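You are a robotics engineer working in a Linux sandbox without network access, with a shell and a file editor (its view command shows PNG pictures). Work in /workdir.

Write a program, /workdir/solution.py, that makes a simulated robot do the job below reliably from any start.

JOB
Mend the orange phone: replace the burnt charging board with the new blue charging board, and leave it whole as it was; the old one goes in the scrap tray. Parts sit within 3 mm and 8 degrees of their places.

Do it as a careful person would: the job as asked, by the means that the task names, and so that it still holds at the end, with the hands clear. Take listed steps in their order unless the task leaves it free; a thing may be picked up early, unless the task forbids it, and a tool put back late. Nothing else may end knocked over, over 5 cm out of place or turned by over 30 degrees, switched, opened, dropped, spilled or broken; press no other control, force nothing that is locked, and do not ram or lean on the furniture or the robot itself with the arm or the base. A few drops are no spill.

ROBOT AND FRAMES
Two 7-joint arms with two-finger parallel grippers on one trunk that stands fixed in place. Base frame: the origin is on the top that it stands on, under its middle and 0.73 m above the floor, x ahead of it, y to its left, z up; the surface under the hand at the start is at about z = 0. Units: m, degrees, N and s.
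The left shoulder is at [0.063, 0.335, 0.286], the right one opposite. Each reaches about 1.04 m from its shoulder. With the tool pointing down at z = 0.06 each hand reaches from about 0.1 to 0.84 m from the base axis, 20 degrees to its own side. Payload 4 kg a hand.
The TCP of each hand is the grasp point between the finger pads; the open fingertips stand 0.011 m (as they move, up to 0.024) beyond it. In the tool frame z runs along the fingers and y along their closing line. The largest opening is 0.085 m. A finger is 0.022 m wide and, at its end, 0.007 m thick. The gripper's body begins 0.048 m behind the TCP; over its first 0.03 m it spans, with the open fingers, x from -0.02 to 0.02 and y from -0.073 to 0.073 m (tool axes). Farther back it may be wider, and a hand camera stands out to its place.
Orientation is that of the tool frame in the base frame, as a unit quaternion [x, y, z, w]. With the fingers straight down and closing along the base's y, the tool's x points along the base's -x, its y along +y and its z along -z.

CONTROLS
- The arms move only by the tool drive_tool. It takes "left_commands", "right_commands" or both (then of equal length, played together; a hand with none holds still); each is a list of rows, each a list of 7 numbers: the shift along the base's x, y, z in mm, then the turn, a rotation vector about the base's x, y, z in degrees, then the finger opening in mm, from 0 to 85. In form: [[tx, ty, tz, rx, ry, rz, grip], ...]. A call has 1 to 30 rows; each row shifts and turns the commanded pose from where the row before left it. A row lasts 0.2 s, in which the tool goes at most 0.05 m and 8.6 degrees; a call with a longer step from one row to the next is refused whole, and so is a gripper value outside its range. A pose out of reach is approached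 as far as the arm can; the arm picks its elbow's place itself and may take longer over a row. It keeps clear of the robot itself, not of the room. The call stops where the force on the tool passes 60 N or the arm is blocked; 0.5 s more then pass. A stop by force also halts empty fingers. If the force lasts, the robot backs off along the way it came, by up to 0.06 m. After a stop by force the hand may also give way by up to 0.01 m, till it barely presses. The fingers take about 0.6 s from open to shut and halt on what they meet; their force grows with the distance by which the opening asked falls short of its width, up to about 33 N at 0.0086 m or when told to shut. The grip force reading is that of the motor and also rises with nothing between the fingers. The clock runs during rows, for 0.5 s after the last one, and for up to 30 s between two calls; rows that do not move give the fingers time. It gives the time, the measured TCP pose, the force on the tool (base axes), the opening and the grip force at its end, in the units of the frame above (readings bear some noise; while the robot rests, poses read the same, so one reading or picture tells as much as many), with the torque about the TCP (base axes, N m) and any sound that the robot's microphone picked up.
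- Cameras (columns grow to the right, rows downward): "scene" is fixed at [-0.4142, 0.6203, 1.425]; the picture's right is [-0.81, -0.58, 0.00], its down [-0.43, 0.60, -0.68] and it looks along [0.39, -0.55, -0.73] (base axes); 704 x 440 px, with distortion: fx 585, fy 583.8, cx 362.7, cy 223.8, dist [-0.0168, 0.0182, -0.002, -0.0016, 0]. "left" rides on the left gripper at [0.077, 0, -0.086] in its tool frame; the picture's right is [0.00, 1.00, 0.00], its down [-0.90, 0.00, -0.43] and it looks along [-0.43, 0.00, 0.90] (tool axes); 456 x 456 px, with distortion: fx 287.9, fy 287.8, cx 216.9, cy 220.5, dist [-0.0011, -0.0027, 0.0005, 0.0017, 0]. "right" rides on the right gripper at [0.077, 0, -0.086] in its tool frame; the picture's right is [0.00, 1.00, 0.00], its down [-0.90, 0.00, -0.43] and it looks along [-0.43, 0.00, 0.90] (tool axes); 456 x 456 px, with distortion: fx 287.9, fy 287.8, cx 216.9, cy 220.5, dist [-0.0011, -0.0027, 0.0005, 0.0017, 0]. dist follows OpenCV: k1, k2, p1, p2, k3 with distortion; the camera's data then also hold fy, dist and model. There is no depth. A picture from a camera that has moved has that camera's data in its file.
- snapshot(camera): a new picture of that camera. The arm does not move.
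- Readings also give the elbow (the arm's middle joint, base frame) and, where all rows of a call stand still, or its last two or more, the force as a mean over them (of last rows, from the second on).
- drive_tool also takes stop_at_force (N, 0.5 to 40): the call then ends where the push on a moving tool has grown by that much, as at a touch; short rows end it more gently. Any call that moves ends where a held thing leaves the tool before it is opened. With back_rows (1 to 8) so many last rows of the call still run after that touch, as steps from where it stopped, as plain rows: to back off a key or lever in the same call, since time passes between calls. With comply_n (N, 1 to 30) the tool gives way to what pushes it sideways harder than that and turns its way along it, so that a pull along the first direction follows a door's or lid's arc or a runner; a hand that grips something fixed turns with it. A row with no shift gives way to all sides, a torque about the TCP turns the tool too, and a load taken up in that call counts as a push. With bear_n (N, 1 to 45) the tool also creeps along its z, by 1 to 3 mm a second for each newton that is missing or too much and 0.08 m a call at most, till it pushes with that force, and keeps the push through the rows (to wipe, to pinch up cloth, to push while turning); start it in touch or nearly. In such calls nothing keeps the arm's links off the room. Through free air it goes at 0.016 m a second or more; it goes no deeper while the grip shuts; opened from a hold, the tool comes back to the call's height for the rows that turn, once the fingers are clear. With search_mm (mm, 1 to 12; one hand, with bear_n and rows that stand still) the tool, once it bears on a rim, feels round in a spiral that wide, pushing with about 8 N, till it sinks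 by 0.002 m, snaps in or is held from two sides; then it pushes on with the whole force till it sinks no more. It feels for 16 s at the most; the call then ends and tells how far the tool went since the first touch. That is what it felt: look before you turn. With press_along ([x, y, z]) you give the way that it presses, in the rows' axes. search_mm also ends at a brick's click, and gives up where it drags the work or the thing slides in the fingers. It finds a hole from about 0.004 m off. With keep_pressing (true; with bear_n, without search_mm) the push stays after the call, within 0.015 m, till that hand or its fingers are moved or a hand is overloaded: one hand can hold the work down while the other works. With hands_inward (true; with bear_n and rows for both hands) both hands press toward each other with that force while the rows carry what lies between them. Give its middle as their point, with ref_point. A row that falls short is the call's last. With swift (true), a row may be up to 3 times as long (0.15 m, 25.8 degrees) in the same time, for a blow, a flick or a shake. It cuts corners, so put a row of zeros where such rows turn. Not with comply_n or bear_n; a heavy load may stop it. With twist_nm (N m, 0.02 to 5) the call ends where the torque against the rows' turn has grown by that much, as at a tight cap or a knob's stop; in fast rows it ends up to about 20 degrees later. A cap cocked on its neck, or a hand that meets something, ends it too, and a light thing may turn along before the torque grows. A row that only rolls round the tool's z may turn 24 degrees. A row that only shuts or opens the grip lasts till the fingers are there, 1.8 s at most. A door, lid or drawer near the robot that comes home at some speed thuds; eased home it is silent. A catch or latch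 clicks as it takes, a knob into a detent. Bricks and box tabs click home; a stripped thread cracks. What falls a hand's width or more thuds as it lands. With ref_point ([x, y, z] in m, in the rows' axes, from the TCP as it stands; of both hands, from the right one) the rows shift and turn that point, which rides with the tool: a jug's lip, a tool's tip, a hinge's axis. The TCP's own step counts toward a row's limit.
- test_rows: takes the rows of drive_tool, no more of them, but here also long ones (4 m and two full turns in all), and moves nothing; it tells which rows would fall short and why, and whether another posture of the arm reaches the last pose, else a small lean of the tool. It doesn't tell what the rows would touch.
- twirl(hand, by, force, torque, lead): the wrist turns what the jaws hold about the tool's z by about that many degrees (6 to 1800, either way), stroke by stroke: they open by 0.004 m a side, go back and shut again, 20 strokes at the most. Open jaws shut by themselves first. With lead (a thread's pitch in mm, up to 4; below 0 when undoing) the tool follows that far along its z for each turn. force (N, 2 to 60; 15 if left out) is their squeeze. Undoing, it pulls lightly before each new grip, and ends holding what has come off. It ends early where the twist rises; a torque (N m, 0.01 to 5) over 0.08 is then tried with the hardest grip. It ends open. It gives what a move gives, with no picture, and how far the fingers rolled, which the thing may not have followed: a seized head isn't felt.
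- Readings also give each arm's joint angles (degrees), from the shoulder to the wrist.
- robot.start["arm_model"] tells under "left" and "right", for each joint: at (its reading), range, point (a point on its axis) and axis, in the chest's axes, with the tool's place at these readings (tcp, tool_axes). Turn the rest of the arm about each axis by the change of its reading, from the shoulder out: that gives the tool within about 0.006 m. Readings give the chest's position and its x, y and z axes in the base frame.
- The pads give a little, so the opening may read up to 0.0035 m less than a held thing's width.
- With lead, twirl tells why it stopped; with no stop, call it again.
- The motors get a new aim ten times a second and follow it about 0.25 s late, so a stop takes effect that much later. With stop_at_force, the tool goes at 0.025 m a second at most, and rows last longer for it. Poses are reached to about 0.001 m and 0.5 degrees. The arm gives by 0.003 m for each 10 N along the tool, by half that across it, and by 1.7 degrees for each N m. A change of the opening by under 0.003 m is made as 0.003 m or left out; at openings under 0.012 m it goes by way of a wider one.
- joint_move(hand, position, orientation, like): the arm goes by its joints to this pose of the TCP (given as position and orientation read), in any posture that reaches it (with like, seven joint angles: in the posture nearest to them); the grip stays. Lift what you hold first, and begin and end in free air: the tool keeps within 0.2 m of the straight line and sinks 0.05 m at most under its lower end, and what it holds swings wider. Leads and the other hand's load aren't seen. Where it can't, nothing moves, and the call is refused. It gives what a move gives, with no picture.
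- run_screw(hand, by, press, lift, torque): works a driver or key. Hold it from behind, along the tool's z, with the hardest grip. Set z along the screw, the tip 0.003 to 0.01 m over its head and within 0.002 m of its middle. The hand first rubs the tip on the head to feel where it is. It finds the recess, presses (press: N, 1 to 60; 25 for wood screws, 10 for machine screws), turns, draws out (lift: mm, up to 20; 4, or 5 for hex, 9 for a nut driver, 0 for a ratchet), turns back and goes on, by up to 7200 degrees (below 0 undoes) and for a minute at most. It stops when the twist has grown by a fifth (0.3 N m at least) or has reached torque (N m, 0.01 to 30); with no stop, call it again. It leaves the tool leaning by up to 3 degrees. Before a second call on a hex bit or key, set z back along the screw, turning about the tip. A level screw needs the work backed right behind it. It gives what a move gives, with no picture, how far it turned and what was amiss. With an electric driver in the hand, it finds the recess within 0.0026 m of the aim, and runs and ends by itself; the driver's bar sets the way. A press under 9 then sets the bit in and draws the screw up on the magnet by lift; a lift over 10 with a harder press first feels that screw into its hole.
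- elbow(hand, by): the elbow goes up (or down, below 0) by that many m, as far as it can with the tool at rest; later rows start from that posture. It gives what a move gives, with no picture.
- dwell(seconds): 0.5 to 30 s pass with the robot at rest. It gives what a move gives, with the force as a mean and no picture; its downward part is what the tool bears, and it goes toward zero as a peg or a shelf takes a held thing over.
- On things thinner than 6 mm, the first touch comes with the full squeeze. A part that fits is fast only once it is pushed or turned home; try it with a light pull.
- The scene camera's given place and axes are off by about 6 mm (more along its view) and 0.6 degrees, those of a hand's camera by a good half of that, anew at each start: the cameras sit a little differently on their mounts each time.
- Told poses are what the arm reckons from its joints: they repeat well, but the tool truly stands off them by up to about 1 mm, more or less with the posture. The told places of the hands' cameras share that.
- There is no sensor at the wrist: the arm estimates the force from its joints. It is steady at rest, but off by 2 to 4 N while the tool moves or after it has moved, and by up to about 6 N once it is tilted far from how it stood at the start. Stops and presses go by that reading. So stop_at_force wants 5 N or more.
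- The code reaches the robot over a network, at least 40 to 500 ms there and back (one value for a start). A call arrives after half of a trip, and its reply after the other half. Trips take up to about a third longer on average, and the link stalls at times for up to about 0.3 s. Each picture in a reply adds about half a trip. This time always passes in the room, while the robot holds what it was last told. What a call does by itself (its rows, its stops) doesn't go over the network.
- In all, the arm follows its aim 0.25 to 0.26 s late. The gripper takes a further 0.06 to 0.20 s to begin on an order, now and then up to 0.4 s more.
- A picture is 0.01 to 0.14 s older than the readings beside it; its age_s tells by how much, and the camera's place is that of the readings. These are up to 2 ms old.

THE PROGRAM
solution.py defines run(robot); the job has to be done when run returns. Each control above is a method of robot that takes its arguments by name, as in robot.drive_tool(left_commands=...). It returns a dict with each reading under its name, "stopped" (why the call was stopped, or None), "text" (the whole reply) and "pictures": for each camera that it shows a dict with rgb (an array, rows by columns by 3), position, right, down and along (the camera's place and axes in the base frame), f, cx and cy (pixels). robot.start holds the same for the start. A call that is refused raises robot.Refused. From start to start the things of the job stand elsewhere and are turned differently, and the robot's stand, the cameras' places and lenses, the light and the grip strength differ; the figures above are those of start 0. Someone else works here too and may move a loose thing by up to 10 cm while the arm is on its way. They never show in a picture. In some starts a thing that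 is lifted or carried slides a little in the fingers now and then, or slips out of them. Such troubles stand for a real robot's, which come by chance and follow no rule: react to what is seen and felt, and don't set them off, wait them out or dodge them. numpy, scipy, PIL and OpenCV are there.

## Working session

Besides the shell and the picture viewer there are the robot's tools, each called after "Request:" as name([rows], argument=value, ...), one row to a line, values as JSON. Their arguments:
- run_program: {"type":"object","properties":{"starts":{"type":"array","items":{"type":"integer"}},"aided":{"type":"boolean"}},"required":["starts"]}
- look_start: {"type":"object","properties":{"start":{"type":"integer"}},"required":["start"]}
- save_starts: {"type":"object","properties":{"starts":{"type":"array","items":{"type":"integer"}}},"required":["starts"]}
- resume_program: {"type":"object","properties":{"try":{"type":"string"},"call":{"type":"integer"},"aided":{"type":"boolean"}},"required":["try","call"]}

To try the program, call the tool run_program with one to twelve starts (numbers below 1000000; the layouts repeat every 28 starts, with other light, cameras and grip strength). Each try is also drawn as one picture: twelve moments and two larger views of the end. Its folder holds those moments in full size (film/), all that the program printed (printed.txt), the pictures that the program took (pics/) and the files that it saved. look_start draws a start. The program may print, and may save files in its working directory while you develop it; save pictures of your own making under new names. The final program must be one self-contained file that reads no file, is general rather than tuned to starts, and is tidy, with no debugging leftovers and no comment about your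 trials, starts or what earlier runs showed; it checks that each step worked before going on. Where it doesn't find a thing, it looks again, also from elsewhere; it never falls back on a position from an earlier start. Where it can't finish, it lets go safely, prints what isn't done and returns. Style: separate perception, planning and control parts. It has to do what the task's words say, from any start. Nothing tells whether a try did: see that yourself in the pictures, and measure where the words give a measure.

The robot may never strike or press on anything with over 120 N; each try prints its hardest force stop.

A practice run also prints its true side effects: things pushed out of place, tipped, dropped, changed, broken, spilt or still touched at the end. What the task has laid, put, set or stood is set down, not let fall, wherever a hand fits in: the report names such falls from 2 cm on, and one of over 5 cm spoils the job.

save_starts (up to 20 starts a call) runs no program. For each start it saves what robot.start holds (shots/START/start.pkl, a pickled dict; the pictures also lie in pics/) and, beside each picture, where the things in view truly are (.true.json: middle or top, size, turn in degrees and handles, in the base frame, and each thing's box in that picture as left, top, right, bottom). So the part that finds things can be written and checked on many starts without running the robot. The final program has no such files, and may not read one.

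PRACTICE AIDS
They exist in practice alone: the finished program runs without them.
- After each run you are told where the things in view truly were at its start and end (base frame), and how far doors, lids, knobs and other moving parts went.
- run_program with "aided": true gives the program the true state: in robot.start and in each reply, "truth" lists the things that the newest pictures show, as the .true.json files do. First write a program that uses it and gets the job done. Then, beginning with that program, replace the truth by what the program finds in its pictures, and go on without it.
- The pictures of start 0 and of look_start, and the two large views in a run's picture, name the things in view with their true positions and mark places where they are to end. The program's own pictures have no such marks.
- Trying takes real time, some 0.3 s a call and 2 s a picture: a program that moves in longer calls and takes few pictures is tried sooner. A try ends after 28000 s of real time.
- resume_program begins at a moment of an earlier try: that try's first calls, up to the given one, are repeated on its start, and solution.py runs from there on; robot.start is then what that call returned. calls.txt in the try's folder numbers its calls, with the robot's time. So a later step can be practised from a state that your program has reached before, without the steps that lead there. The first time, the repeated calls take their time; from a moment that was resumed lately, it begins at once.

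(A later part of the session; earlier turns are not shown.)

```bash
cd /workdir && wc -l src/* && cat build.sh && cat src/a_geometry.py src/d_plan.py
```

```text
  103 src/a_geometry.py
  155 src/b_shapes.py
  325 src/c_vision.py
  123 src/d_plan.py
  110 src/e_control.py
  395 src/f_job.py
   56 src/z_hook.py
 1267 total
cd /workdir; if [ "$1" = final ]; then cat src/[a-f]_*.py > solution.py; else cat src/[a-f]_*.py src/z_hook.py > solution.py; fi; python -m py_compile solution.py && python -m pyflakes solution.py 2>/dev/null; wc -l solution.py
"""Mend the orange phone: open it, swap its charging board, and close it again.

The left arm does the work and its hand camera does the measuring.
Lengths are in mm, angles in degrees, forces in N; a pose is a 4 x 4 matrix.
"""
from collections import namedtuple
from dataclasses import dataclass
from itertools import chain, product

import cv2
import numpy as np
from scipy.spatial.transform import Rotation


class Failure(Exception):
    """A step that cannot be finished."""


# ----------------------------------------------------------------------------
# Geometry
# ----------------------------------------------------------------------------

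def make_pose(shift=(0, 0, 0), turn=(0, 0, 0)):
    pose = np.eye(4)
    pose[:3, :3] = Rotation.from_rotvec(turn, degrees=True).as_matrix()
    pose[:3, 3] = shift
    return pose


def flat_pose(x, y, z, yaw):
    return make_pose((x, y, z), (0, 0, yaw))


def inverse(pose):
    return np.linalg.inv(pose)


def transform(pose, points):
    return np.asarray(points, float) @ pose[:3, :3].T + pose[:3, 3]


def shifted(pose, x=0.0, y=0.0, z=0.0):
    """The pose moved along the base's axes."""
    return make_pose((x, y, z)) @ pose


def at_height(pose, z):
    return shifted(pose, z=z - pose[2, 3])


def yaw_of(pose):
    return np.degrees(np.arctan2(pose[1, 0], pose[0, 0]))


def tilt_of(pose):
    return np.degrees(np.arccos(min(1.0, abs(pose[2, 2]))))


def levelled(pose, z=None):
    return flat_pose(*pose[:2, 3], pose[2, 3] if z is None else z, yaw_of(pose))


def difference(goal, start):
    """Shift and rotation vector, in the base's axes, that lead from start to goal."""
    turn = Rotation.from_matrix(goal[:3, :3] @ start[:3, :3].T).as_rotvec(degrees=True)
    return np.concatenate([goal[:3, 3] - start[:3, 3], turn])


def advanced(pose, step):
    """The pose after a step such as difference() gives."""
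    result = make_pose(pose[:3, 3] + step[:3], step[3:6])
    result[:3, :3] = result[:3, :3] @ pose[:3, :3]
    return result


def gap(a, b):
    """Distance and angle between two poses."""
    step = difference(a, b)
    return np.linalg.norm(step[:3]), np.linalg.norm(step[3:])


def tool_pose(point, heading, lean=0.0):
    """The tool pointing down with its camera toward the heading, and leaning that way."""
    return (flat_pose(*point, heading) @ make_pose(turn=(0, lean, 0))
            @ make_pose(turn=(180, 0, 0)))


def finger_reach(opening):
    """How far the fingertips stand beyond the TCP; they swing on a linkage."""
    return np.sqrt(57.15 ** 2 - (opening / 2 - 5) ** 2) - 32.7


def finger_boxes(opening):
    """The room that the gripper takes in the tool frame, as (x0, x1, y0, y1, z0, z1)."""
    tip, pad = finger_reach(opening), opening / 2
    one_side = [(-12, 12, pad - 0.7, pad + 8.5, tip - 40, tip + 1),
                (-15, 15, pad + 5, pad + 16, tip - 60, tip - 17),
                (-20, 20, pad + 3, pad + 30, tip - 70, tip - 33),
                (-20, 20, pad + 20, 75, -80, tip - 42)]
    other_side = [(x0, x1, -y1, -y0, z0, z1) for x0, x1, y0, y1, z0, z1 in one_side]
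    return one_side + other_side + [(-20, 20, -45, 45, -120, -48)]


# ----------------------------------------------------------------------------
# Planning: how each part is held, and where it goes
# ----------------------------------------------------------------------------

CARRY_HEIGHT = 47           # of a carried part's underside; clears the open phone and all on the mat
HOVER_HEIGHT = 76           # of the empty tool; its fingertips clear the closed phone
SURVEY_HEIGHT = 250
TRANSIT_HEIGHT = 340        # clears the standing leaflets
TRAY_FLOOR, BLOCK_TOP = 3.7, 14
HEADINGS = (-130, 120)      # what the left wrist can turn to
NEAREST_REACH = 130         # from the robot's axis


@dataclass(frozen=True, eq=False)
class Part:
    shape: Shape
    seat: tuple             # its origin in the phone's frame
    tips: tuple             # where the fingertips take it, in its own frame
    width: float            # between the pads
    play: float             # extra opening while the fingers go round it
    engaged: float          # this near above its seat it can only be inside its guides
    heading: float = 0      # of the hand, against the part
    lean: float = 0
    snap: tuple = None      # where it is pressed home, if it is a snap fit

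    @property
    def name(self):
        return self.shape.name

    @property
    def grasp(self):
        """The tool's pose in the part's frame."""
        return tool_pose(self.tips, self.heading, self.lean) @ make_pose((0, 0, -finger_reach(self.width)))

    @property
    def hold_leeway(self):
        """Between the pads a part tends only to sink and to swing about their closing line."""
        return np.array((0.5, 0.25, 2, 3, 0.4, 0.4) if self.heading else (0.3, 0.5, 2, 0.4, 4, 0.4))

    def seat_in(self, phone):
        return phone @ make_pose(self.seat)


def board_part(shape, height):
    """A board is taken low down by its socket. The lean keeps the wrist off the other arm's base."""
    return Part(shape, (-48.2, 0, 26), (-2.4, 6.5, height), 13.9, 7, 3.5, heading=90, lean=4.5)


COVER_PART = Part(COVER, (0, 0, 26), (0, 0, 2.5), 56, 11, 2.3, snap=(0, 0, 16))
BATTERY_PART = Part(BATTERY, (15, 0, 27.4), (0, 0, 1.8), 42, 10, 1.8)
SPEAKER_PART = Part(SPEAKER, (-31, 0, 26), (2, 0, 3.2), 42, 10, 3, snap=(3, 0, 12.3))
BURNT_PART, NEW_PART = board_part(BURNT_BOARD, 3.1), board_part(NEW_BOARD, 3.6)
IN_THE_WAY = (COVER_PART, BATTERY_PART, SPEAKER_PART)


def heading_of(tool):
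    """The tool's heading, unwrapped so that turns between two headings never wind the wrist up."""
    return (yaw_of(tool) + 200) % 360 - 200


def plan_grasp(part, pose):
    """The tool's pose on a part; the other way round where the wrist cannot turn that far."""
    grasp = pose @ part.grasp
    if HEADINGS[0] <= heading_of(grasp) <= HEADINGS[1]:
        return grasp
    tips = make_pose(part.tips)
    return pose @ tips @ make_pose(turn=(0, 0, 180)) @ inverse(tips) @ part.grasp


def lookouts(centre, height):
    """Tool poses from which the camera looks down on the table round a point."""
    for offset in ((0, 0), (-40, 70), (30, -70), (-60, -20)):
        yield tool_pose((*(np.array(centre) + offset), height), 0, -15)


def fitting(free, margin, pose, x0, x1, y0, y1):
    """The cells about which a rectangle, drawn in a pose's axes, lies on free cells with a margin."""
    corners = np.array([(x0, y0), (x1, y0), (x1, y1), (x0, y1)]) @ pose[:2, :2].T / MatMap.CELL
    corners = np.int32(32.5 + corners[:, ::-1])
    kernel = cv2.fillConvexPoly(np.zeros((65, 65), np.float32), corners, 1)
    cv2.polylines(kernel, [corners], True, 1, thickness=round(2 * margin / MatMap.CELL))
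    return cv2.filter2D(np.float32(~free), -1, kernel) < 0.5


def nearest_spot(part, anchor, margin, phone, mat, others):
    """The pose nearest to an anchor with room for a part, the fingers round it and the hand above.

    The others are (shape, pose) pairs of the low things known to lie about.
    """
    outside = np.min([shape.outside(pose, mat.points) for shape, pose in others], axis=0)
    empty, low = mat.bare & mat.usable & (outside > 3), mat.bare | (outside < 35)
    reachable = np.linalg.norm(mat.points, axis=-1) > NEAREST_REACH
    (x0, y0, _), (x1, y1, _) = part.shape.low, part.shape.high
    fingers = (part.width + part.play) / 2 + 9
    spots = []
    for turn in (0,) if part.heading else (0, 45, -45, 90, -90):
        pose = phone @ make_pose(turn=(0, 0, turn))
        hand = pose @ part.grasp
        points = mat.points[reachable & fitting(empty, margin, pose, x0, x1, y0, y1)
                            & fitting(empty, margin, hand, -12, 12, -fingers, fingers)
                            & fitting(low, margin, hand, -12, 12, -50, 50)
                            & fitting(low, margin, hand, 0, 65, -25, 25)]
        if len(points):
            costs = np.linalg.norm(points - anchor, axis=1) + 60 * bool(turn)
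            spots.append((costs.min(), flat_pose(*points[costs.argmin()], yaw_of(pose))))
    return min(spots, key=lambda spot: spot[0])[1] if spots else None


def choose_spot(parts, phone, mat, others):
    """A pose on the bare mat for the first of some parts that leaves room for the rest, or None."""
    anchors = transform(phone, [(0, 0, 0), (-300, 300, 0), (300, 300, 0), (-300, 0, 0), (300, 0, 0)])
    for margin, anchor in product((12, 9, 6, 3), anchors):
        laid = []
        for part in parts:
            spot = nearest_spot(part, anchor, margin, phone, mat, others + laid)
            if spot is None:
                break
            laid.append((part.shape, spot))
        else:
            return laid[0][1]
    return None
```

```bash
cd /workdir && cat src/e_control.py src/z_hook.py
```

```text
# ----------------------------------------------------------------------------
# Control: the arm
# ----------------------------------------------------------------------------

TOUCH_FORCE = 6
PRESS_FORCE = 42


class Mishap(Failure):
    """A step that went wrong in a way that another go may mend."""


class Arm:
    """An arm with its gripper and hand camera. The aim is the pose last commanded."""

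    def __init__(self, robot, side):
        self.robot, self.side = robot, side
        self._read(robot.start)
        self.aim, self.width = self.pose, min(self.opening, 85)
        self.camera = inverse(self.pose) @ told_pose(robot.start["pictures"][side])
        self.mount = Mount()
        self.snaps = 0

    def _read(self, reply):
        turn = Rotation.from_quat(reply[f"{self.side}_orientation"]).as_rotvec(degrees=True)
        self.pose = make_pose(1000 * np.array(reply[f"{self.side}_position"]), turn)
        self.force = np.array(reply[f"{self.side}_ft_force"])
        self.opening = 1000 * reply[f"{self.side}_opening"]

    def _drive(self, steps, guard=None):
        """Run the steps, and tell whether they all ran."""
        options = {"stop_at_force": guard} if guard else {}
        for first in range(0, len(steps), 30):
            some = steps[first:first + 30]
            options[f"{self.side}_commands"] = [[*map(float, step), float(self.width)] for step in some]
            reply = self.robot.drive_tool(**options)
            self._read(reply)
            self.snaps += "snap" in reply["text"]
            if reply["stopped"] or "out of reach" in reply["text"]:
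                self.aim = self.pose
                return False
            for step in some:
                self.aim = advanced(self.aim, step)
        return True

    def move(self, goal, pace=25, guard=None):
        """Go straight to a pose, at a pace in mm a row, and tell whether nothing stopped the move."""
        if abs(heading_of(goal) - heading_of(self.aim)) > 150:
            halfway = tool_pose((goal[:3, 3] + self.aim[:3, 3]) / 2,
                                (heading_of(goal) + heading_of(self.aim)) / 2)
            if not self.move(halfway, pace, guard):
                return False
        distance, angle = gap(goal, self.aim)
        count = int(max(1, np.ceil(distance / pace), np.ceil(angle / 8)))
        rest = [] if guard else [np.zeros(6)] * 2
        return self._drive([difference(goal, self.aim) / count] * count + rest, guard)

    def reach(self, goal, pace=25):
        """Go to a pose through free air, and make sure of getting there."""
        for _ in range(2):
            self.move(goal, pace)
            distance, angle = gap(goal, self.pose)
            if distance < 3 and angle < 2:
                return
            self.aim = self.pose
        raise Mishap("the hand did not get where it was sent")

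    def descend(self, goal, heights):
        """Come down toward a pose in stages, working off what friction in the joints leaves over."""
        bias = np.zeros(6)
        for height in heights:
            stage = shifted(goal, z=height)
            self.reach(advanced(stage, bias), pace=4)
            bias += 0.8 * difference(stage, self.pose)

    def rise(self, z, pace=10):
        if self.pose[2, 3] < z - 2:
            self.reach(at_height(self.aim, z), pace)

    def lower(self, depth):
        """Go down by a depth at most, and tell whether the hand touched something on the way."""
        before = self.force[2]
        finished = self.move(shifted(self.aim, z=-depth), pace=1.5, guard=TOUCH_FORCE)
        return not finished or self.force[2] - before > TOUCH_FORCE

    def press(self):
        """Push straight down, harder and harder, until a catch snaps; then ease off."""
        touching, resting, snaps = self.aim, self.force.copy(), self.snaps
        for _ in range(14):
            load = self.force - resting
            if self.snaps > snaps or load[2] > PRESS_FORCE:
                break
            self.move(shifted(self.aim, *np.clip(0.25 * load[:2], -2, 2), -3.5), pace=2)
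        self.move(touching, pace=5)
        return self.snaps > snaps

    def rest(self):
        self._drive([np.zeros(6)] * 3)

    def set_fingers(self, width):
        if width != self.width:
            self.width = width
            self.rest()

    def look(self):
        picture = self.robot.snapshot(camera=self.side)["pictures"][self.side]
        fingers = Solid(self.pose, finger_boxes(self.opening))
        return View(picture, self.pose @ self.camera, self.mount, [fingers])




# ---- development hook (not part of the final program) ----
import pickle as _pk, sys as _sys
np.set_printoptions(precision=2, suppress=True, linewidth=200)
_S = {"n": 0, "calls": 0, "repair": None}
_log = open("log.txt", "w", buffering=1)
def _L(*a): print(*(str(x).replace("array", "").replace("; the commanded pose now lies on the row's line, as far along as the tool got", "") for x in a), file=_log)
def _pp(T): return None if T is None else np.r_[T[:3, 3], Rotation.from_matrix(T[:3, :3]).as_euler('ZYX', degrees=True)]
def _stack():
    f, out = _sys._getframe(2), []
    while f:
        if f.f_code.co_name not in ('run', 'persist', '_w', '<module>', '_drive') and f.f_code.co_filename == _stack.__code__.co_filename: out.append(f.f_code.co_name)
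        f = f.f_back
    return '/'.join(out[::-1])
def _look(self):
    r = self.robot.snapshot(camera=self.side); picture = r["pictures"][self.side]; _S["calls"] += 1
    R = _S["repair"]; _S["n"] += 1
    _pk.dump(dict(pic=picture, told=self.pose @ self.camera, tool=self.pose, opening=self.opening, truth=r.get("truth"), tag=_stack(), mount=self.mount.error,
                  phone=R.phone, places={k.name: v for k, v in R.places.items()}, held=R.held and R.held.name, hold=R.hold, first_hold=R.first_hold, step=_S.get("step")), open(f"v{_S['n']:03d}.pkl", "wb"))
    _L(f"  VIEW {_S['n']} call {_S['calls']} {_stack()}")
    return View(picture, self.pose @ self.camera, self.mount, [Solid(self.pose, finger_boxes(self.opening))])
Arm.look = _look
_read0 = Arm._read
def _read(self, reply):
    _read0(self, reply)
    extra = [l for l in reply["text"].split("\n") if not l.startswith(("left_", "right_", "chest", "clock", "left joints", "right joints", "stopped"))]
    if hasattr(self, "aim"):
        _S["calls"] += 1
        _L(f"    {_S['calls']} t{reply['clock']:.0f} {_stack()} p{self.pose[:3,3].round(1)} h{heading_of(self.pose):.1f} F{self.force} o{self.opening:.1f}", (reply["stopped"] or "").replace("(left hand): the force on the tool changed by as much as was asked", "F"), extra or "")
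Arm._read = _read
def _wrap(name, show):
    f = getattr(Repair, name)
    def _w(self, *a, **k):
        _S["repair"] = self
        if name == "persist": _S["step"] = (a[0].__name__, a[1] and a[1][0].name); _L("STEP", *_S["step"])
        try: out = f(self, *a, **k)
        except Failure as e:
            if not getattr(e, "told", 0): e.told = 1; _L("  !! FAIL", name, e)
            raise
        if show: _L("  >>", name, show(self, a, out))
        return out
    _w.__name__ = name
    setattr(Repair, name, _w)
_wrap("persist", None)
for _n in ("take_out", "scrap", "put_in", "put_aside"): _wrap(_n, None)
_wrap("measure_phone", lambda s, a, o: (_pp(s.phone), _pp(s.arm.mount.error)))
_wrap("inspect", lambda s, a, o: (a[0].name, _pp(o), "seat", None if o is None else _pp(inverse(a[0].seat_in(s.phone)) @ o)))
_wrap("search_view", lambda s, a, o: (a[0].name, _pp(o)))
_wrap("free_spot", lambda s, a, o: (a[0].name, _pp(o)))
_wrap("measure_hold", lambda s, a, o: (s.held.name, _pp(s.held.grasp @ s.hold)))
_wrap("release", None)
_wrap("press_home", lambda s, a, o: o)
_merit0 = believable
def believable(s):
    _L("     merit", None if s is None else f"{s.score:.2f} {s.seen:.2f}", _stack().split('/')[-1]); return _merit0(s)
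```

```bash
cd /workdir && cat src/f_job.py
```

```text
# ----------------------------------------------------------------------------
# Control: the repair
# ----------------------------------------------------------------------------

SURE = 0.65                 # the least merit of a sighting that is believed
ATTEMPTS = 12
SLIDES = [make_pose((0, 0, 20 + drop), (0, swing, 0)) @ make_pose((0, 0, -20))
          for drop in (0, 3, 6, 9) for swing in (-16, -8, 0, 8, 16)]


def believable(sighting):
    return sighting is not None and merit(sighting) > SURE


def calibrate_on(shape, guess, views, least):
    """Correct the camera's mount on a level thing that at least so many views show, and return its pose."""
    sightings = [search(shape, view, guess[:2, 3], 30, guess[2, 3], leeway=LYING_ANYHOW) for view in views]
    clear = [(view, sighting.pose) for view, sighting in zip(views, sightings) if believable(sighting)]
    if len(clear) >= least:
        sighting = calibrate(shape, guess, *zip(*clear))
        if believable(sighting):
            return sighting.pose
    raise Mishap(f"the {shape.name} does not show clearly from close by")


class Repair:
    def __init__(self, robot):
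        self.robot = robot
        self.arm = Arm(robot, "left")
        self.phone = None
        self.places = {}            # where each loose thing's shape was last known to be
        self.held = None            # the part in the fingers
        self.hold = None            # its pose in the tool frame
        self.first_hold = None      # the same at the moment when it was taken
        self.mat = None

    @property
    def table(self):
        return self.phone[2, 3]

    def hiders(self, shape):
        """The solids that may stand between the camera and a shape."""
        places = {**self.places, OPEN_PHONE: self.phone}
        if self.held:
            places[self.held.shape] = self.arm.pose @ self.hold
        return [Solid(pose, other.boxes) for other, pose in places.items() if other is not shape]

    # Finding things ---------------------------------------------------------

    def find_phone(self):
        other = Arm(self.robot, "right")
        other.rise(400, pace=25)
        other.move(at_height(shifted(other.aim, *((250, -680) - other.aim[:2, 3])), 400))
        picture = self.robot.start["pictures"]["scene"]
        hint = search(CLOSED_PHONE, View(picture, told_pose(picture), Mount()), (300, 0), 500, 0)
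        points = [(220, y) for y in (-150, 150, -300)]
        if believable(hint):
            points.insert(0, hint.pose[:2, 3] * (1, 0.55))
        self.arm.rise(TRANSIT_HEIGHT + 20, pace=25)
        for point in points:
            self.arm.move(tool_pose((*point, TRANSIT_HEIGHT), 0, -15))
            sighting = search(CLOSED_PHONE, self.arm.look(), point, 300, 0, leeway=LYING_ANYHOW)
            if believable(sighting):
                self.phone = levelled(sighting.pose, 0)
                return
        raise Failure("the phone is nowhere to be seen")

    def measure_phone(self):
        """Look at the phone from all round and touch it: that places it and the hand camera."""
        arm, views = self.arm, []
        arm.width = 85
        for point, heading in (((40, 20, 180), 0), ((0, 0, 125), -65), ((0, 0, 125), 80),
                               ((0, 0, 125), 0), ((-15, 0, 90), 0)):
            arm.move(self.phone @ tool_pose(point, heading))
            views.append(arm.look())
        self.phone = calibrate_on(CLOSED_PHONE, self.phone, views, least=3)
        arm.set_fingers(0)
        arm.reach(self.phone @ tool_pose((0, 0, CLOSED_PHONE.face + finger_reach(0) + 10), 0))
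        if not arm.lower(20):
            raise Mishap("the phone was not felt where it was seen")
        table = arm.pose[2, 3] - finger_reach(0) - CLOSED_PHONE.face
        self.phone = calibrate_on(CLOSED_PHONE, at_height(self.phone, table), views, least=4)
        self.places = {part.shape: part.seat_in(self.phone) for part in (*IN_THE_WAY, BURNT_PART)}

    def survey(self):
        """Views of the whole work place, each from somewhere else."""
        for lookout in lookouts(self.phone[:2, 3] * (1, 0.55), self.table + SURVEY_HEIGHT):
            self.arm.rise(self.table + HOVER_HEIGHT)
            self.arm.width = 85
            self.arm.move(lookout)
            yield self.look_at_mat()

    def look_at_mat(self):
        view = self.arm.look()
        self.mat = self.mat or MatMap(view, self.phone)
        self.mat.update(view, self.hiders(None))
        return view

    def search_view(self, shape, view, centre, half, bases):
        """Where a view shows a thing on one of these heights, or None. Off the mat it must be beyond doubt."""
        sightings = [search(shape, view, centre, half, self.table + base, self.hiders(shape),
                            LYING_FLAT if shape is TRAY else LYING_ANYHOW) for base in bases]
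        best = max(filter(None, sightings), key=merit, default=None)
        if believable(best) and (merit(best) > 0.85 or self.mat.borders(best.pose)
                                 or OPEN_PHONE.outside(self.phone, best.pose[:3, 3]) < 0):
            return best.pose
        return None

    def find(self, shape, bases):
        """The places at which views of the whole work place seem to show a thing."""
        for view in self.survey():
            pose = self.search_view(shape, view, view.camera[:2, 3], 280, bases)
            if pose is not None:
                yield pose

    def find_tray(self):
        for pose in self.find(TRAY, (0,)):
            self.places[TRAY] = pose
            return pose
        raise Mishap("the scrap tray is nowhere to be seen")

    def find_room(self, part):
        """Look the mat over, and choose where to lay a part."""
        for view in self.survey():
            for shape, base in ((TRAY, 0), (NEW_BOARD, BLOCK_TOP)):
                pose = self.search_view(shape, view, view.camera[:2, 3], 280, (base,))
                if pose is not None:
                    self.places[shape] = pose
            spot = self.free_spot(part)
            if spot is not None:
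                return spot
        raise Failure(f"there is no room on the mat for the {part.name}")

    def free_spot(self, part):
        """Where to lay a part; if at all possible, so that the parts still to come out fit in too."""
        others = [(shape, pose) for shape, pose in self.places.items() if shape is not part.shape]
        others.append((OPEN_PHONE, self.phone))
        rest = [other for other in IN_THE_WAY
                if other is not part and self.is_seated(other, self.places[other.shape])]
        spot = choose_spot([part] + rest, self.phone, self.mat, others)
        return choose_spot([part], self.phone, self.mat, others) if spot is None else spot

    def hover_pose(self, part, pose):
        return at_height(plan_grasp(part, levelled(pose)), self.table + HOVER_HEIGHT)

    def inspect(self, part, guess):
        """Measure a part from two views close above where it should be; None if it is not about there."""
        arm, shape, hiders = self.arm, part.shape, self.hiders(part.shape)
        levels = self.table + np.array((0, TRAY_FLOOR, BLOCK_TOP, part.seat[2]))
        arm.rise(self.table + HOVER_HEIGHT)
        arm.width = part.width + part.play + 15
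        arm.reach(shifted(self.hover_pose(part, guess), 0, 35, 25))
        views = [arm.look()]
        sighting = measure(shape, guess, views, levels, hiders)
        pose = sighting.pose if merit(sighting) > 0.8 else self.search_view(
            shape, views[0], guess[:2, 3], 120, {0, round(guess[2, 3] - self.table)})
        if pose is None:
            return None
        arm.reach(self.hover_pose(part, pose))
        views.append(arm.look())
        pose = measure(shape, pose, views, levels, hiders).pose
        if not believable(assess(shape, pose, views[1:], hiders)):
            return None
        self.places[shape] = pose
        return pose

    def locate(self, part):
        """Where a part lies now, with the hand hovering over it."""
        known = [self.places[part.shape]] if part.shape in self.places else []
        for guess in chain(known, self.find(part.shape, (0, BLOCK_TOP, 30))):
            pose = self.inspect(part, guess)
            if pose is not None:
                return pose
        raise Mishap(f"the {part.name} is nowhere to be seen")

    def is_seated(self, part, pose):
        offset = inverse(part.seat_in(self.phone)) @ pose
        return (np.hypot(*offset[:2, 3]) < 2 and offset[2, 3] < 1.8
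                and abs(yaw_of(offset)) < 3 and tilt_of(offset) < 3)

    # Handling parts ---------------------------------------------------------

    def check_hold(self):
        """Make sure by the fingers' opening that the part is still between them."""
        arm, part = self.arm, self.held
        if abs(arm.opening - part.width) > 4:
            arm.rest()
            self.places[part.shape] = levelled(arm.pose @ self.hold, self.table)
            if arm.opening < 1:
                self.held = None
                raise Mishap(f"the {part.name} slipped out of the fingers")
            raise Mishap(f"the {part.name} has turned in the fingers")

    def carry(self, goal, pace=15):
        """Move the held part to a pose."""
        self.arm.move(goal @ inverse(self.hold), pace)
        self.check_hold()
        if gap(self.arm.pose @ self.hold, goal)[0] > 3:
            self.arm.reach(goal @ inverse(self.hold), pace)

    def measure_hold(self):
        """See how far the held part has slid in the fingers since it was taken, and return the view."""
        part, view, tool = self.held, self.arm.look(), self.arm.pose
        hiders = self.hiders(part.shape)
        sighting = fit(part.shape, tool @ self.first_hold, [view], part.hold_leeway, hiders)
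        if sighting.score < 0.75:
            slid = max((fit(part.shape, tool @ slide @ self.first_hold, [view], 2 * part.hold_leeway, hiders)
                        for slide in SLIDES), key=lambda other: other.score)
            if slid.score > sighting.score + 0.1:
                sighting = slid
        if sighting.score > 0.45:
            self.hold = inverse(tool) @ sighting.pose
        return view

    def pick(self, part, pose):
        """Take a part that the hand hovers over, and lift it to the carrying height."""
        arm, grasp = self.arm, plan_grasp(part, pose)
        arm.width = part.width + part.play
        above = part.shape.high[2] - part.tips[2] + 4
        arm.descend(grasp, (above + 5, above))
        if arm.lower(above) and arm.pose[2, 3] > grasp[2, 3] + 1.5:
            raise Mishap(f"a finger met something beside the {part.name}")
        arm.set_fingers(0)
        if abs(arm.opening - part.width) > 2.5:
            arm.set_fingers(part.width + part.play)
            raise Mishap(f"the fingers missed the {part.name}")
        self.held, self.hold = part, inverse(grasp) @ pose
        self.hold[(0, 2), 3] = (inverse(arm.pose) @ pose)[(0, 2), 3]
        self.first_hold = self.hold
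        self.lift()

    def clearance(self):
        """How high the held part is above the table."""
        return self.held.shape.lowest(self.arm.pose @ self.hold) - self.table

    def lift(self):
        goal = shifted(self.arm.aim, z=max(0, CARRY_HEIGHT - self.clearance()))
        self.arm.move(goal, pace=3)
        self.check_hold()
        if self.arm.pose[2, 3] < goal[2, 3] - 3:
            raise Mishap(f"the {self.held.name} does not come up")

    def release(self):
        part, self.held = self.held, None
        self.places[part.shape] = self.arm.pose @ self.hold
        self.arm.set_fingers(part.width + part.play)
        self.arm.rise(self.table + HOVER_HEIGHT, pace=6)

    def set_down(self, spot, highest=3):
        """Lower the held part onto a spot until it rests there, and let go of it."""
        part = self.held
        self.carry(at_height(spot, self.table + CARRY_HEIGHT))
        self.arm.lower(CARRY_HEIGHT + 8)
        self.check_hold()
        if self.clearance() > highest:
            self.measure_hold()
        if self.clearance() > highest:
            self.mat.block(spot)
            self.lift()
            raise Mishap(f"something lies where the {part.name} was to go")
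        self.release()

    def insert(self):
        """Bring the held part into its guides in the phone, and let go of it."""
        arm, part = self.arm, self.held
        self.carry(at_height(part.seat_in(self.phone), self.table + CARRY_HEIGHT))
        for along, across in ((0, 0), (0, 0), (1.5, 0), (-1.5, 0), (0, 1.2), (0, -1.2)):
            view = self.measure_hold()
            if gap(self.hold, inverse(part.grasp))[1] > 8:
                raise Mishap(f"the {part.name} sits askew in the fingers")
            sighting = fit(OPEN_PHONE, self.phone, [view], (0.7, 0.7, 0.3, 0.05, 0.05, 0.2),
                           self.hiders(OPEN_PHONE), reaches=(3, 2))
            seat = part.seat_in(sighting.pose if sighting.score > SURE else self.phone)
            goal = seat @ inverse(self.hold) @ make_pose((along, across, 0))
            arm.descend(goal, (15, 11.5, 8))
            arm.lower(16)
            self.check_hold()
            if arm.pose[2, 3] - goal[2, 3] < part.engaged:
                self.release()
                return
            self.lift()
        raise Mishap(f"the {part.name} does not go into its place")

    def press_home(self, part):
        """Press a snap fit with the closed fingers, and tell whether it is home."""
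        arm = self.arm
        point = transform(part.seat_in(self.phone), part.snap) + (0, 0, finger_reach(0))
        arm.set_fingers(0)
        arm.reach(tool_pose(point + (0, 0, 10), yaw_of(self.phone)))
        arm.lower(18)
        if arm.pose[2, 3] - point[2] > part.engaged:
            return False
        snapped = arm.press()
        arm.rise(point[2] + 6)
        if snapped:
            return True
        arm.lower(14)
        return arm.pose[2, 3] - point[2] < 0.5

    def put_aside(self):
        """Lay down whatever is in the fingers."""
        if self.held:
            self.lift()
            self.look_at_mat()
            spot = self.free_spot(self.held)
            if spot is None:
                raise Failure(f"there is no room on the mat for the {self.held.name}")
            self.set_down(spot, highest=8)

    # The steps --------------------------------------------------------------

    def fetch(self, part):
        """Pick a part up from wherever it is."""
        seat = part.seat_in(self.phone)
        if part is BURNT_PART and self.is_seated(part, self.places.get(part.shape, np.eye(4))):
            self.arm.width = part.width + part.play
            self.arm.reach(self.hover_pose(part, seat))
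            self.pick(part, seat)
        else:
            pose = self.locate(part)
            self.pick(part, seat if self.is_seated(part, pose) else pose)

    def take_out(self, part):
        spot = self.find_room(part)
        self.fetch(part)
        self.measure_hold()
        self.set_down(spot)
        if self.locate(part)[2, 3] > self.table + 20:
            raise Mishap(f"the {part.name} is not out of the phone")

    def scrap(self, part):
        tray = self.find_tray()
        self.fetch(part)
        self.carry(flat_pose(*tray[:2, 3], self.table + CARRY_HEIGHT, yaw_of(self.phone)))
        view = self.arm.look()
        sighting = max((fit(TRAY, tray, [view], LYING_FLAT, self.hiders(TRAY), reaches) for reaches in (NEAR, FAR)),
                       key=merit)
        if sighting.score < 0.6:
            raise Mishap("the scrap tray is no longer where it was seen")
        self.set_down(flat_pose(*sighting.pose[:2, 3], self.table, yaw_of(self.phone)), highest=TRAY_FLOOR + 5)
        pose = self.locate(part)
        if TRAY.outside(self.find_tray(), pose[:3, 3]) > -12 or pose[2, 3] > self.table + TRAY_FLOOR + 4:
            raise Mishap(f"the {part.name} is not in the tray")

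    def put_in(self, part):
        pose = self.locate(part)
        if not self.is_seated(part, pose):
            self.pick(part, pose)
            self.insert()
        if part.snap and not self.press_home(part):
            raise Mishap(f"the {part.name} has not snapped home")
        if not self.is_seated(part, self.locate(part)):
            raise Mishap(f"the {part.name} does not sit in its place")
        self.places[part.shape] = part.seat_in(self.phone)

    def steps(self):
        """The job as (description, action, arguments)."""
        return ([("find the phone", self.find_phone, ()), ("measure the phone", self.measure_phone, ())]
                + [(f"take out the {part.name}", self.take_out, (part,)) for part in IN_THE_WAY]
                + [(f"put the {BURNT_PART.name} in the tray", self.scrap, (BURNT_PART,))]
                + [(f"put in the {part.name}", self.put_in, (part,)) for part in (NEW_PART, *IN_THE_WAY[::-1])])

    def persist(self, action, arguments):
        for attempt in range(1, ATTEMPTS + 1):
            try:
                self.put_aside()
                return action(*arguments)
            except Mishap as mishap:
                if attempt == ATTEMPTS:
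                    raise
                print(f"Trying again: {mishap}.")

    def withdraw(self):
        """Let go safely and take the hand well clear."""
        try:
            self.put_aside()
        except Failure:
            if self.held:
                self.arm.lower(self.arm.pose[2, 3])
                self.release()
        self.arm.move(at_height(self.arm.aim, max(self.arm.pose[2, 3], 180)))


def run(robot):
    repair = Repair(robot)
    steps = repair.steps()
    try:
        while steps:
            _, action, arguments = steps[0]
            repair.persist(action, arguments)
            steps.pop(0)
        print("The phone is mended.")
    except (Failure, robot.Refused) as failure:
        print(f"Stopped: {failure}. Not done: {'; '.join(step[0] for step in steps)}.")
    repair.withdraw()
```

```bash
cd /workdir && cat src/b_shapes.py
```

```text
# ----------------------------------------------------------------------------
# Perception: what the things look like
# ----------------------------------------------------------------------------

# The way in which the colour changes on entering an outline.
ANY, WARMER, BLUER, DARKER, LIGHTER = range(5)
CONTRASTS = np.array([(0, 0, 0), (0.7, 0, -0.7), (-0.7, 0, 0.7), (-0.58,) * 3, (0.58,) * 3])

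# Ranges of log(red / green), log(green / blue) and brightness against the picture's median.
COLOURS = {
    "orange": ((0.48, 1.2), (0.38, 1.4), (0.35, 3.0)),
    "amber": ((0.2, 0.75), (0.22, 1.5), (0.3, 3.0)),
    "yellow": ((0.0, 0.48), (0.48, 2.5), (0.6, 4.0)),
    "tan": ((-0.03, 0.33), (0.08, 0.5), (0.15, 2.0)),
    "blue": ((-1.4, 0.0), (-1.2, -0.12), (0.15, 2.2)),
    "charred": ((-0.12, 0.3), (-0.12, 0.3), (0.1, 1.4)),
    "dark": ((-0.15, 0.2), (-0.18, 0.2), (0.0, 1.05)),
    "grey": ((-0.17, 0.2), (-0.18, 0.18), (0.25, 1.8)),
    "metal": ((-0.17, 0.2), (-0.18, 0.2), (0.3, 6.0)),
    "white": ((-0.15, 0.2), (-0.12, 0.22), (0.9, 6.0)),
}


def outline(x0, x1, y0, y1, top, contrast, foot=None, corner=1.5, sides="xXyY", pitch=2.5):
    """Samples on the sides of a level rectangle, as rows of x, y, z, outward normal, foot, contrast.

    Where a side faces the camera, the thing's silhouette runs at the height of its foot.
    A foot of NaN leaves such sides out. Sides x and y are the low ones, X and Y the high ones.
    """
    def spread(low, high):
        return np.linspace(low + corner, high - corner, max(3, int((high - low) / pitch)))

    foot = top if foot is None else foot
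    rows = {"x": [(x0, y, top, -1, 0) for y in spread(y0, y1)],
            "X": [(x1, y, top, 1, 0) for y in spread(y0, y1)],
            "y": [(x, y0, top, 0, -1) for x in spread(x0, x1)],
            "Y": [(x, y1, top, 0, 1) for x in spread(x0, x1)]}
    return [(*row, foot, contrast) for side in sides for row in rows[side]]


def circle(x, y, z, radius, contrast, count=12):
    angles = np.arange(count) * 2 * np.pi / count
    return [(x + radius * c, y + radius * s, z, c, s, z, contrast)
            for c, s in zip(np.cos(angles), np.sin(angles))]


def patch(colour, x0, x1, y0, y1, z):
    """Samples of a level rectangle of one colour."""
    def spread(low, high):
        return np.linspace(low, high, int(np.clip((high - low) / 3, 2, 8)))

    return colour, np.array([(x, y, z) for x in spread(x0, x1) for y in spread(y0, y1)])


class Shape:
    """A thing in its own frame, whose origin lies on its underside.

    The face is the height of its most telling level; the boxes are the room it takes.
    """

    def __init__(self, name, face, edges, patches, boxes):
        self.name, self.face, self.patches = name, face, patches
        self.edges, self.boxes = np.array(edges, float), np.array(boxes, float)
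        self.low, self.high = self.boxes[:, ::2].min(axis=0), self.boxes[:, 1::2].max(axis=0)

    def outside(self, pose, points):
        """How far points lie outside the thing's footprint."""
        local = transform(inverse(pose), points)[..., :2]
        return np.maximum(self.low[:2] - local, local - self.high[:2]).max(axis=-1)

    def lowest(self, pose):
        return transform(pose, [(x, y, box[4]) for box in self.boxes for x in box[:2] for y in box[2:4]])[:, 2].min()


NAN = float("nan")

JIG_EDGES = (outline(-92, 92, -45, 45, 9.8, BLUER, foot=0, corner=7, pitch=5)
             + outline(63, 75.7, -15.3, 15.3, 22.3, LIGHTER, foot=NAN, sides="yY"))
JIG_PATCHES = [patch("blue", -85, 85, 35, 41, 10), patch("blue", -85, 85, -41, -35, 10),
               patch("blue", 82, 88, -30, 30, 10)]
JIG_BOXES = [(-92, 92, -45, 45, 0, 9.8), (-75.7, 75.7, -15.3, 15.3, 0, 22.3),
             (-63, 63, -28, 28, 0, 25)]


def cover_edges(z):
    return (outline(-52, 27.9, -21.9, 21.9, z + 16.2, DARKER, corner=5)
            + circle(50.9, -13, z + 16.2, 6.5, DARKER)
            + outline(-62.9, 62.9, -27.9, 27.9, z + 15.6, WARMER, foot=NAN, corner=7, pitch=4))


def cover_patches(z):
    return [patch("dark", -48, 24, -18, 18, z + 16), patch("orange", 32, 60, -3, 24, z + 16),
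            patch("orange", -60, -55, -22, 22, z + 16), patch("orange", -50, 26, 24, 26, z + 16),
            patch("orange", -50, 26, -26, -24, z + 16)]


COVER = Shape("back cover", 16, cover_edges(0), cover_patches(0), [(-63, 63, -28, 28, 0, 16)])

CLOSED_PHONE = Shape("phone", 42, JIG_EDGES + cover_edges(26), JIG_PATCHES + cover_patches(26),
                     JIG_BOXES + [(-63, 63, -28, 28, 26, 42)])

OPEN_PHONE = Shape(
    "open phone", 26,
    JIG_EDGES + outline(46.9, 56.7, -1.9, 19.9, 32.4, LIGHTER, foot=NAN)
    + outline(31.7, 39.9, -14.1, 14.1, 26.3, DARKER)
    + outline(-15.5, 44, -19, 19, 26.1, LIGHTER, sides="x"),
    JIG_PATCHES,
    JIG_BOXES + [(-60, 60, 23, 25, 26, 29.5), (-60, 60, -25, -23, 26, 29.5),
                 (45, 60, -23, 23, 26, 29.5), (46.9, 56.7, -1.9, 19.9, 26, 32.4)])

BATTERY = Shape(
    "battery", 10,
    outline(13.8, 26.8, -19, 19, 10.1, WARMER)
    + outline(-29.7, 29.7, -20.9, 20.9, 9.8, LIGHTER, foot=NAN, corner=3),
    [patch("yellow", 15, 16.5, -17, 17, 10), patch("yellow", 24.3, 25.7, -17, 17, 10),
     patch("white", -27, 10, -19, -16, 10), patch("white", -27, 10, 16, 19, 10),
     patch("white", -27, 10, -12, 12, 10)],
    [(-30, 30, -21, 21, 0, 10)])

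SPEAKER = Shape(
    "speaker module", 12.3,
    outline(-8.8, 3.6, -13.2, 13.2, 12.3, DARKER)
    + outline(-25.4, 13.3, -20.9, 20.9, 12.2, ANY, foot=NAN, corner=3)
    + outline(14, 25.4, -12, 12, 1, ANY, sides="XyY"),
    [patch("grey", -23, -11, -18, 18, 12.3), patch("grey", 6, 11, -18, 18, 12.3),
     patch("grey", -8, 3, 15.5, 19, 12.3), patch("grey", -8, 3, -19, -15.5, 12.3),
     patch("amber", 18, 24, -10, 10, 1)],
    [(-7, 13.4, -21, 21, 0, 12.3), (-25.5, -7, -21, 21, 10, 12.3), (13.4, 25.6, -12.2, 12.2, 0, 0.6)])


def board_shape(name, contrast, foot, plate, socket):
    """A charging board with these colours of its plate and its socket."""
    edge = dict(top=1.6, contrast=contrast, foot=foot, pitch=1.5)
    return Shape(
        name, 1.6,
        outline(-9.5, 9.5, -22, 22, corner=2, sides="XyY", **edge)
        + outline(-9.5, 9.5, 10, 22, sides="x", **edge) + outline(-9.5, 9.5, -22, -14, sides="x", **edge)
        + outline(-9.35, 4.35, -3.3, 9.45, 8.3, LIGHTER, sides="XY", pitch=1.5)
        + outline(-4, 4.35, -3.3, 9.45, 8.3, LIGHTER, sides="y", pitch=1.5),
        [patch(plate, 3, 8, 14, 20.5, 1.6), patch(plate, -8, -3, 14, 20.5, 1.6),
         patch(plate, 3, 8, -20.5, -15.5, 1.6), patch(plate, -8, -3, -20.5, -17, 1.6),
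         patch(socket, -7.5, 2.5, -1.5, 7.5, 8.3)],
        [(-9.5, 9.5, -22, 22, 0, 1.6), (-9.35, 4.5, -3.3, 9.5, 0, 8.3), (-10, -4, -13, -5, 0, 4.5)])


NEW_BOARD = board_shape("new charging board", BLUER, 0.7, "blue", "metal")
BURNT_BOARD = board_shape("burnt charging board", DARKER, 0, "charred", "tan")

TRAY = Shape(
    "scrap tray", 17,
    outline(-49.8, 49.8, -39.8, 39.8, 17, BLUER, corner=10, pitch=4),
    [patch("metal", x, x + 28, y, y + 20, 15) for x in (-33, 5) for y in (-24, 4)],
    [(-50, 50, -40, 40, -1, -1)])
```

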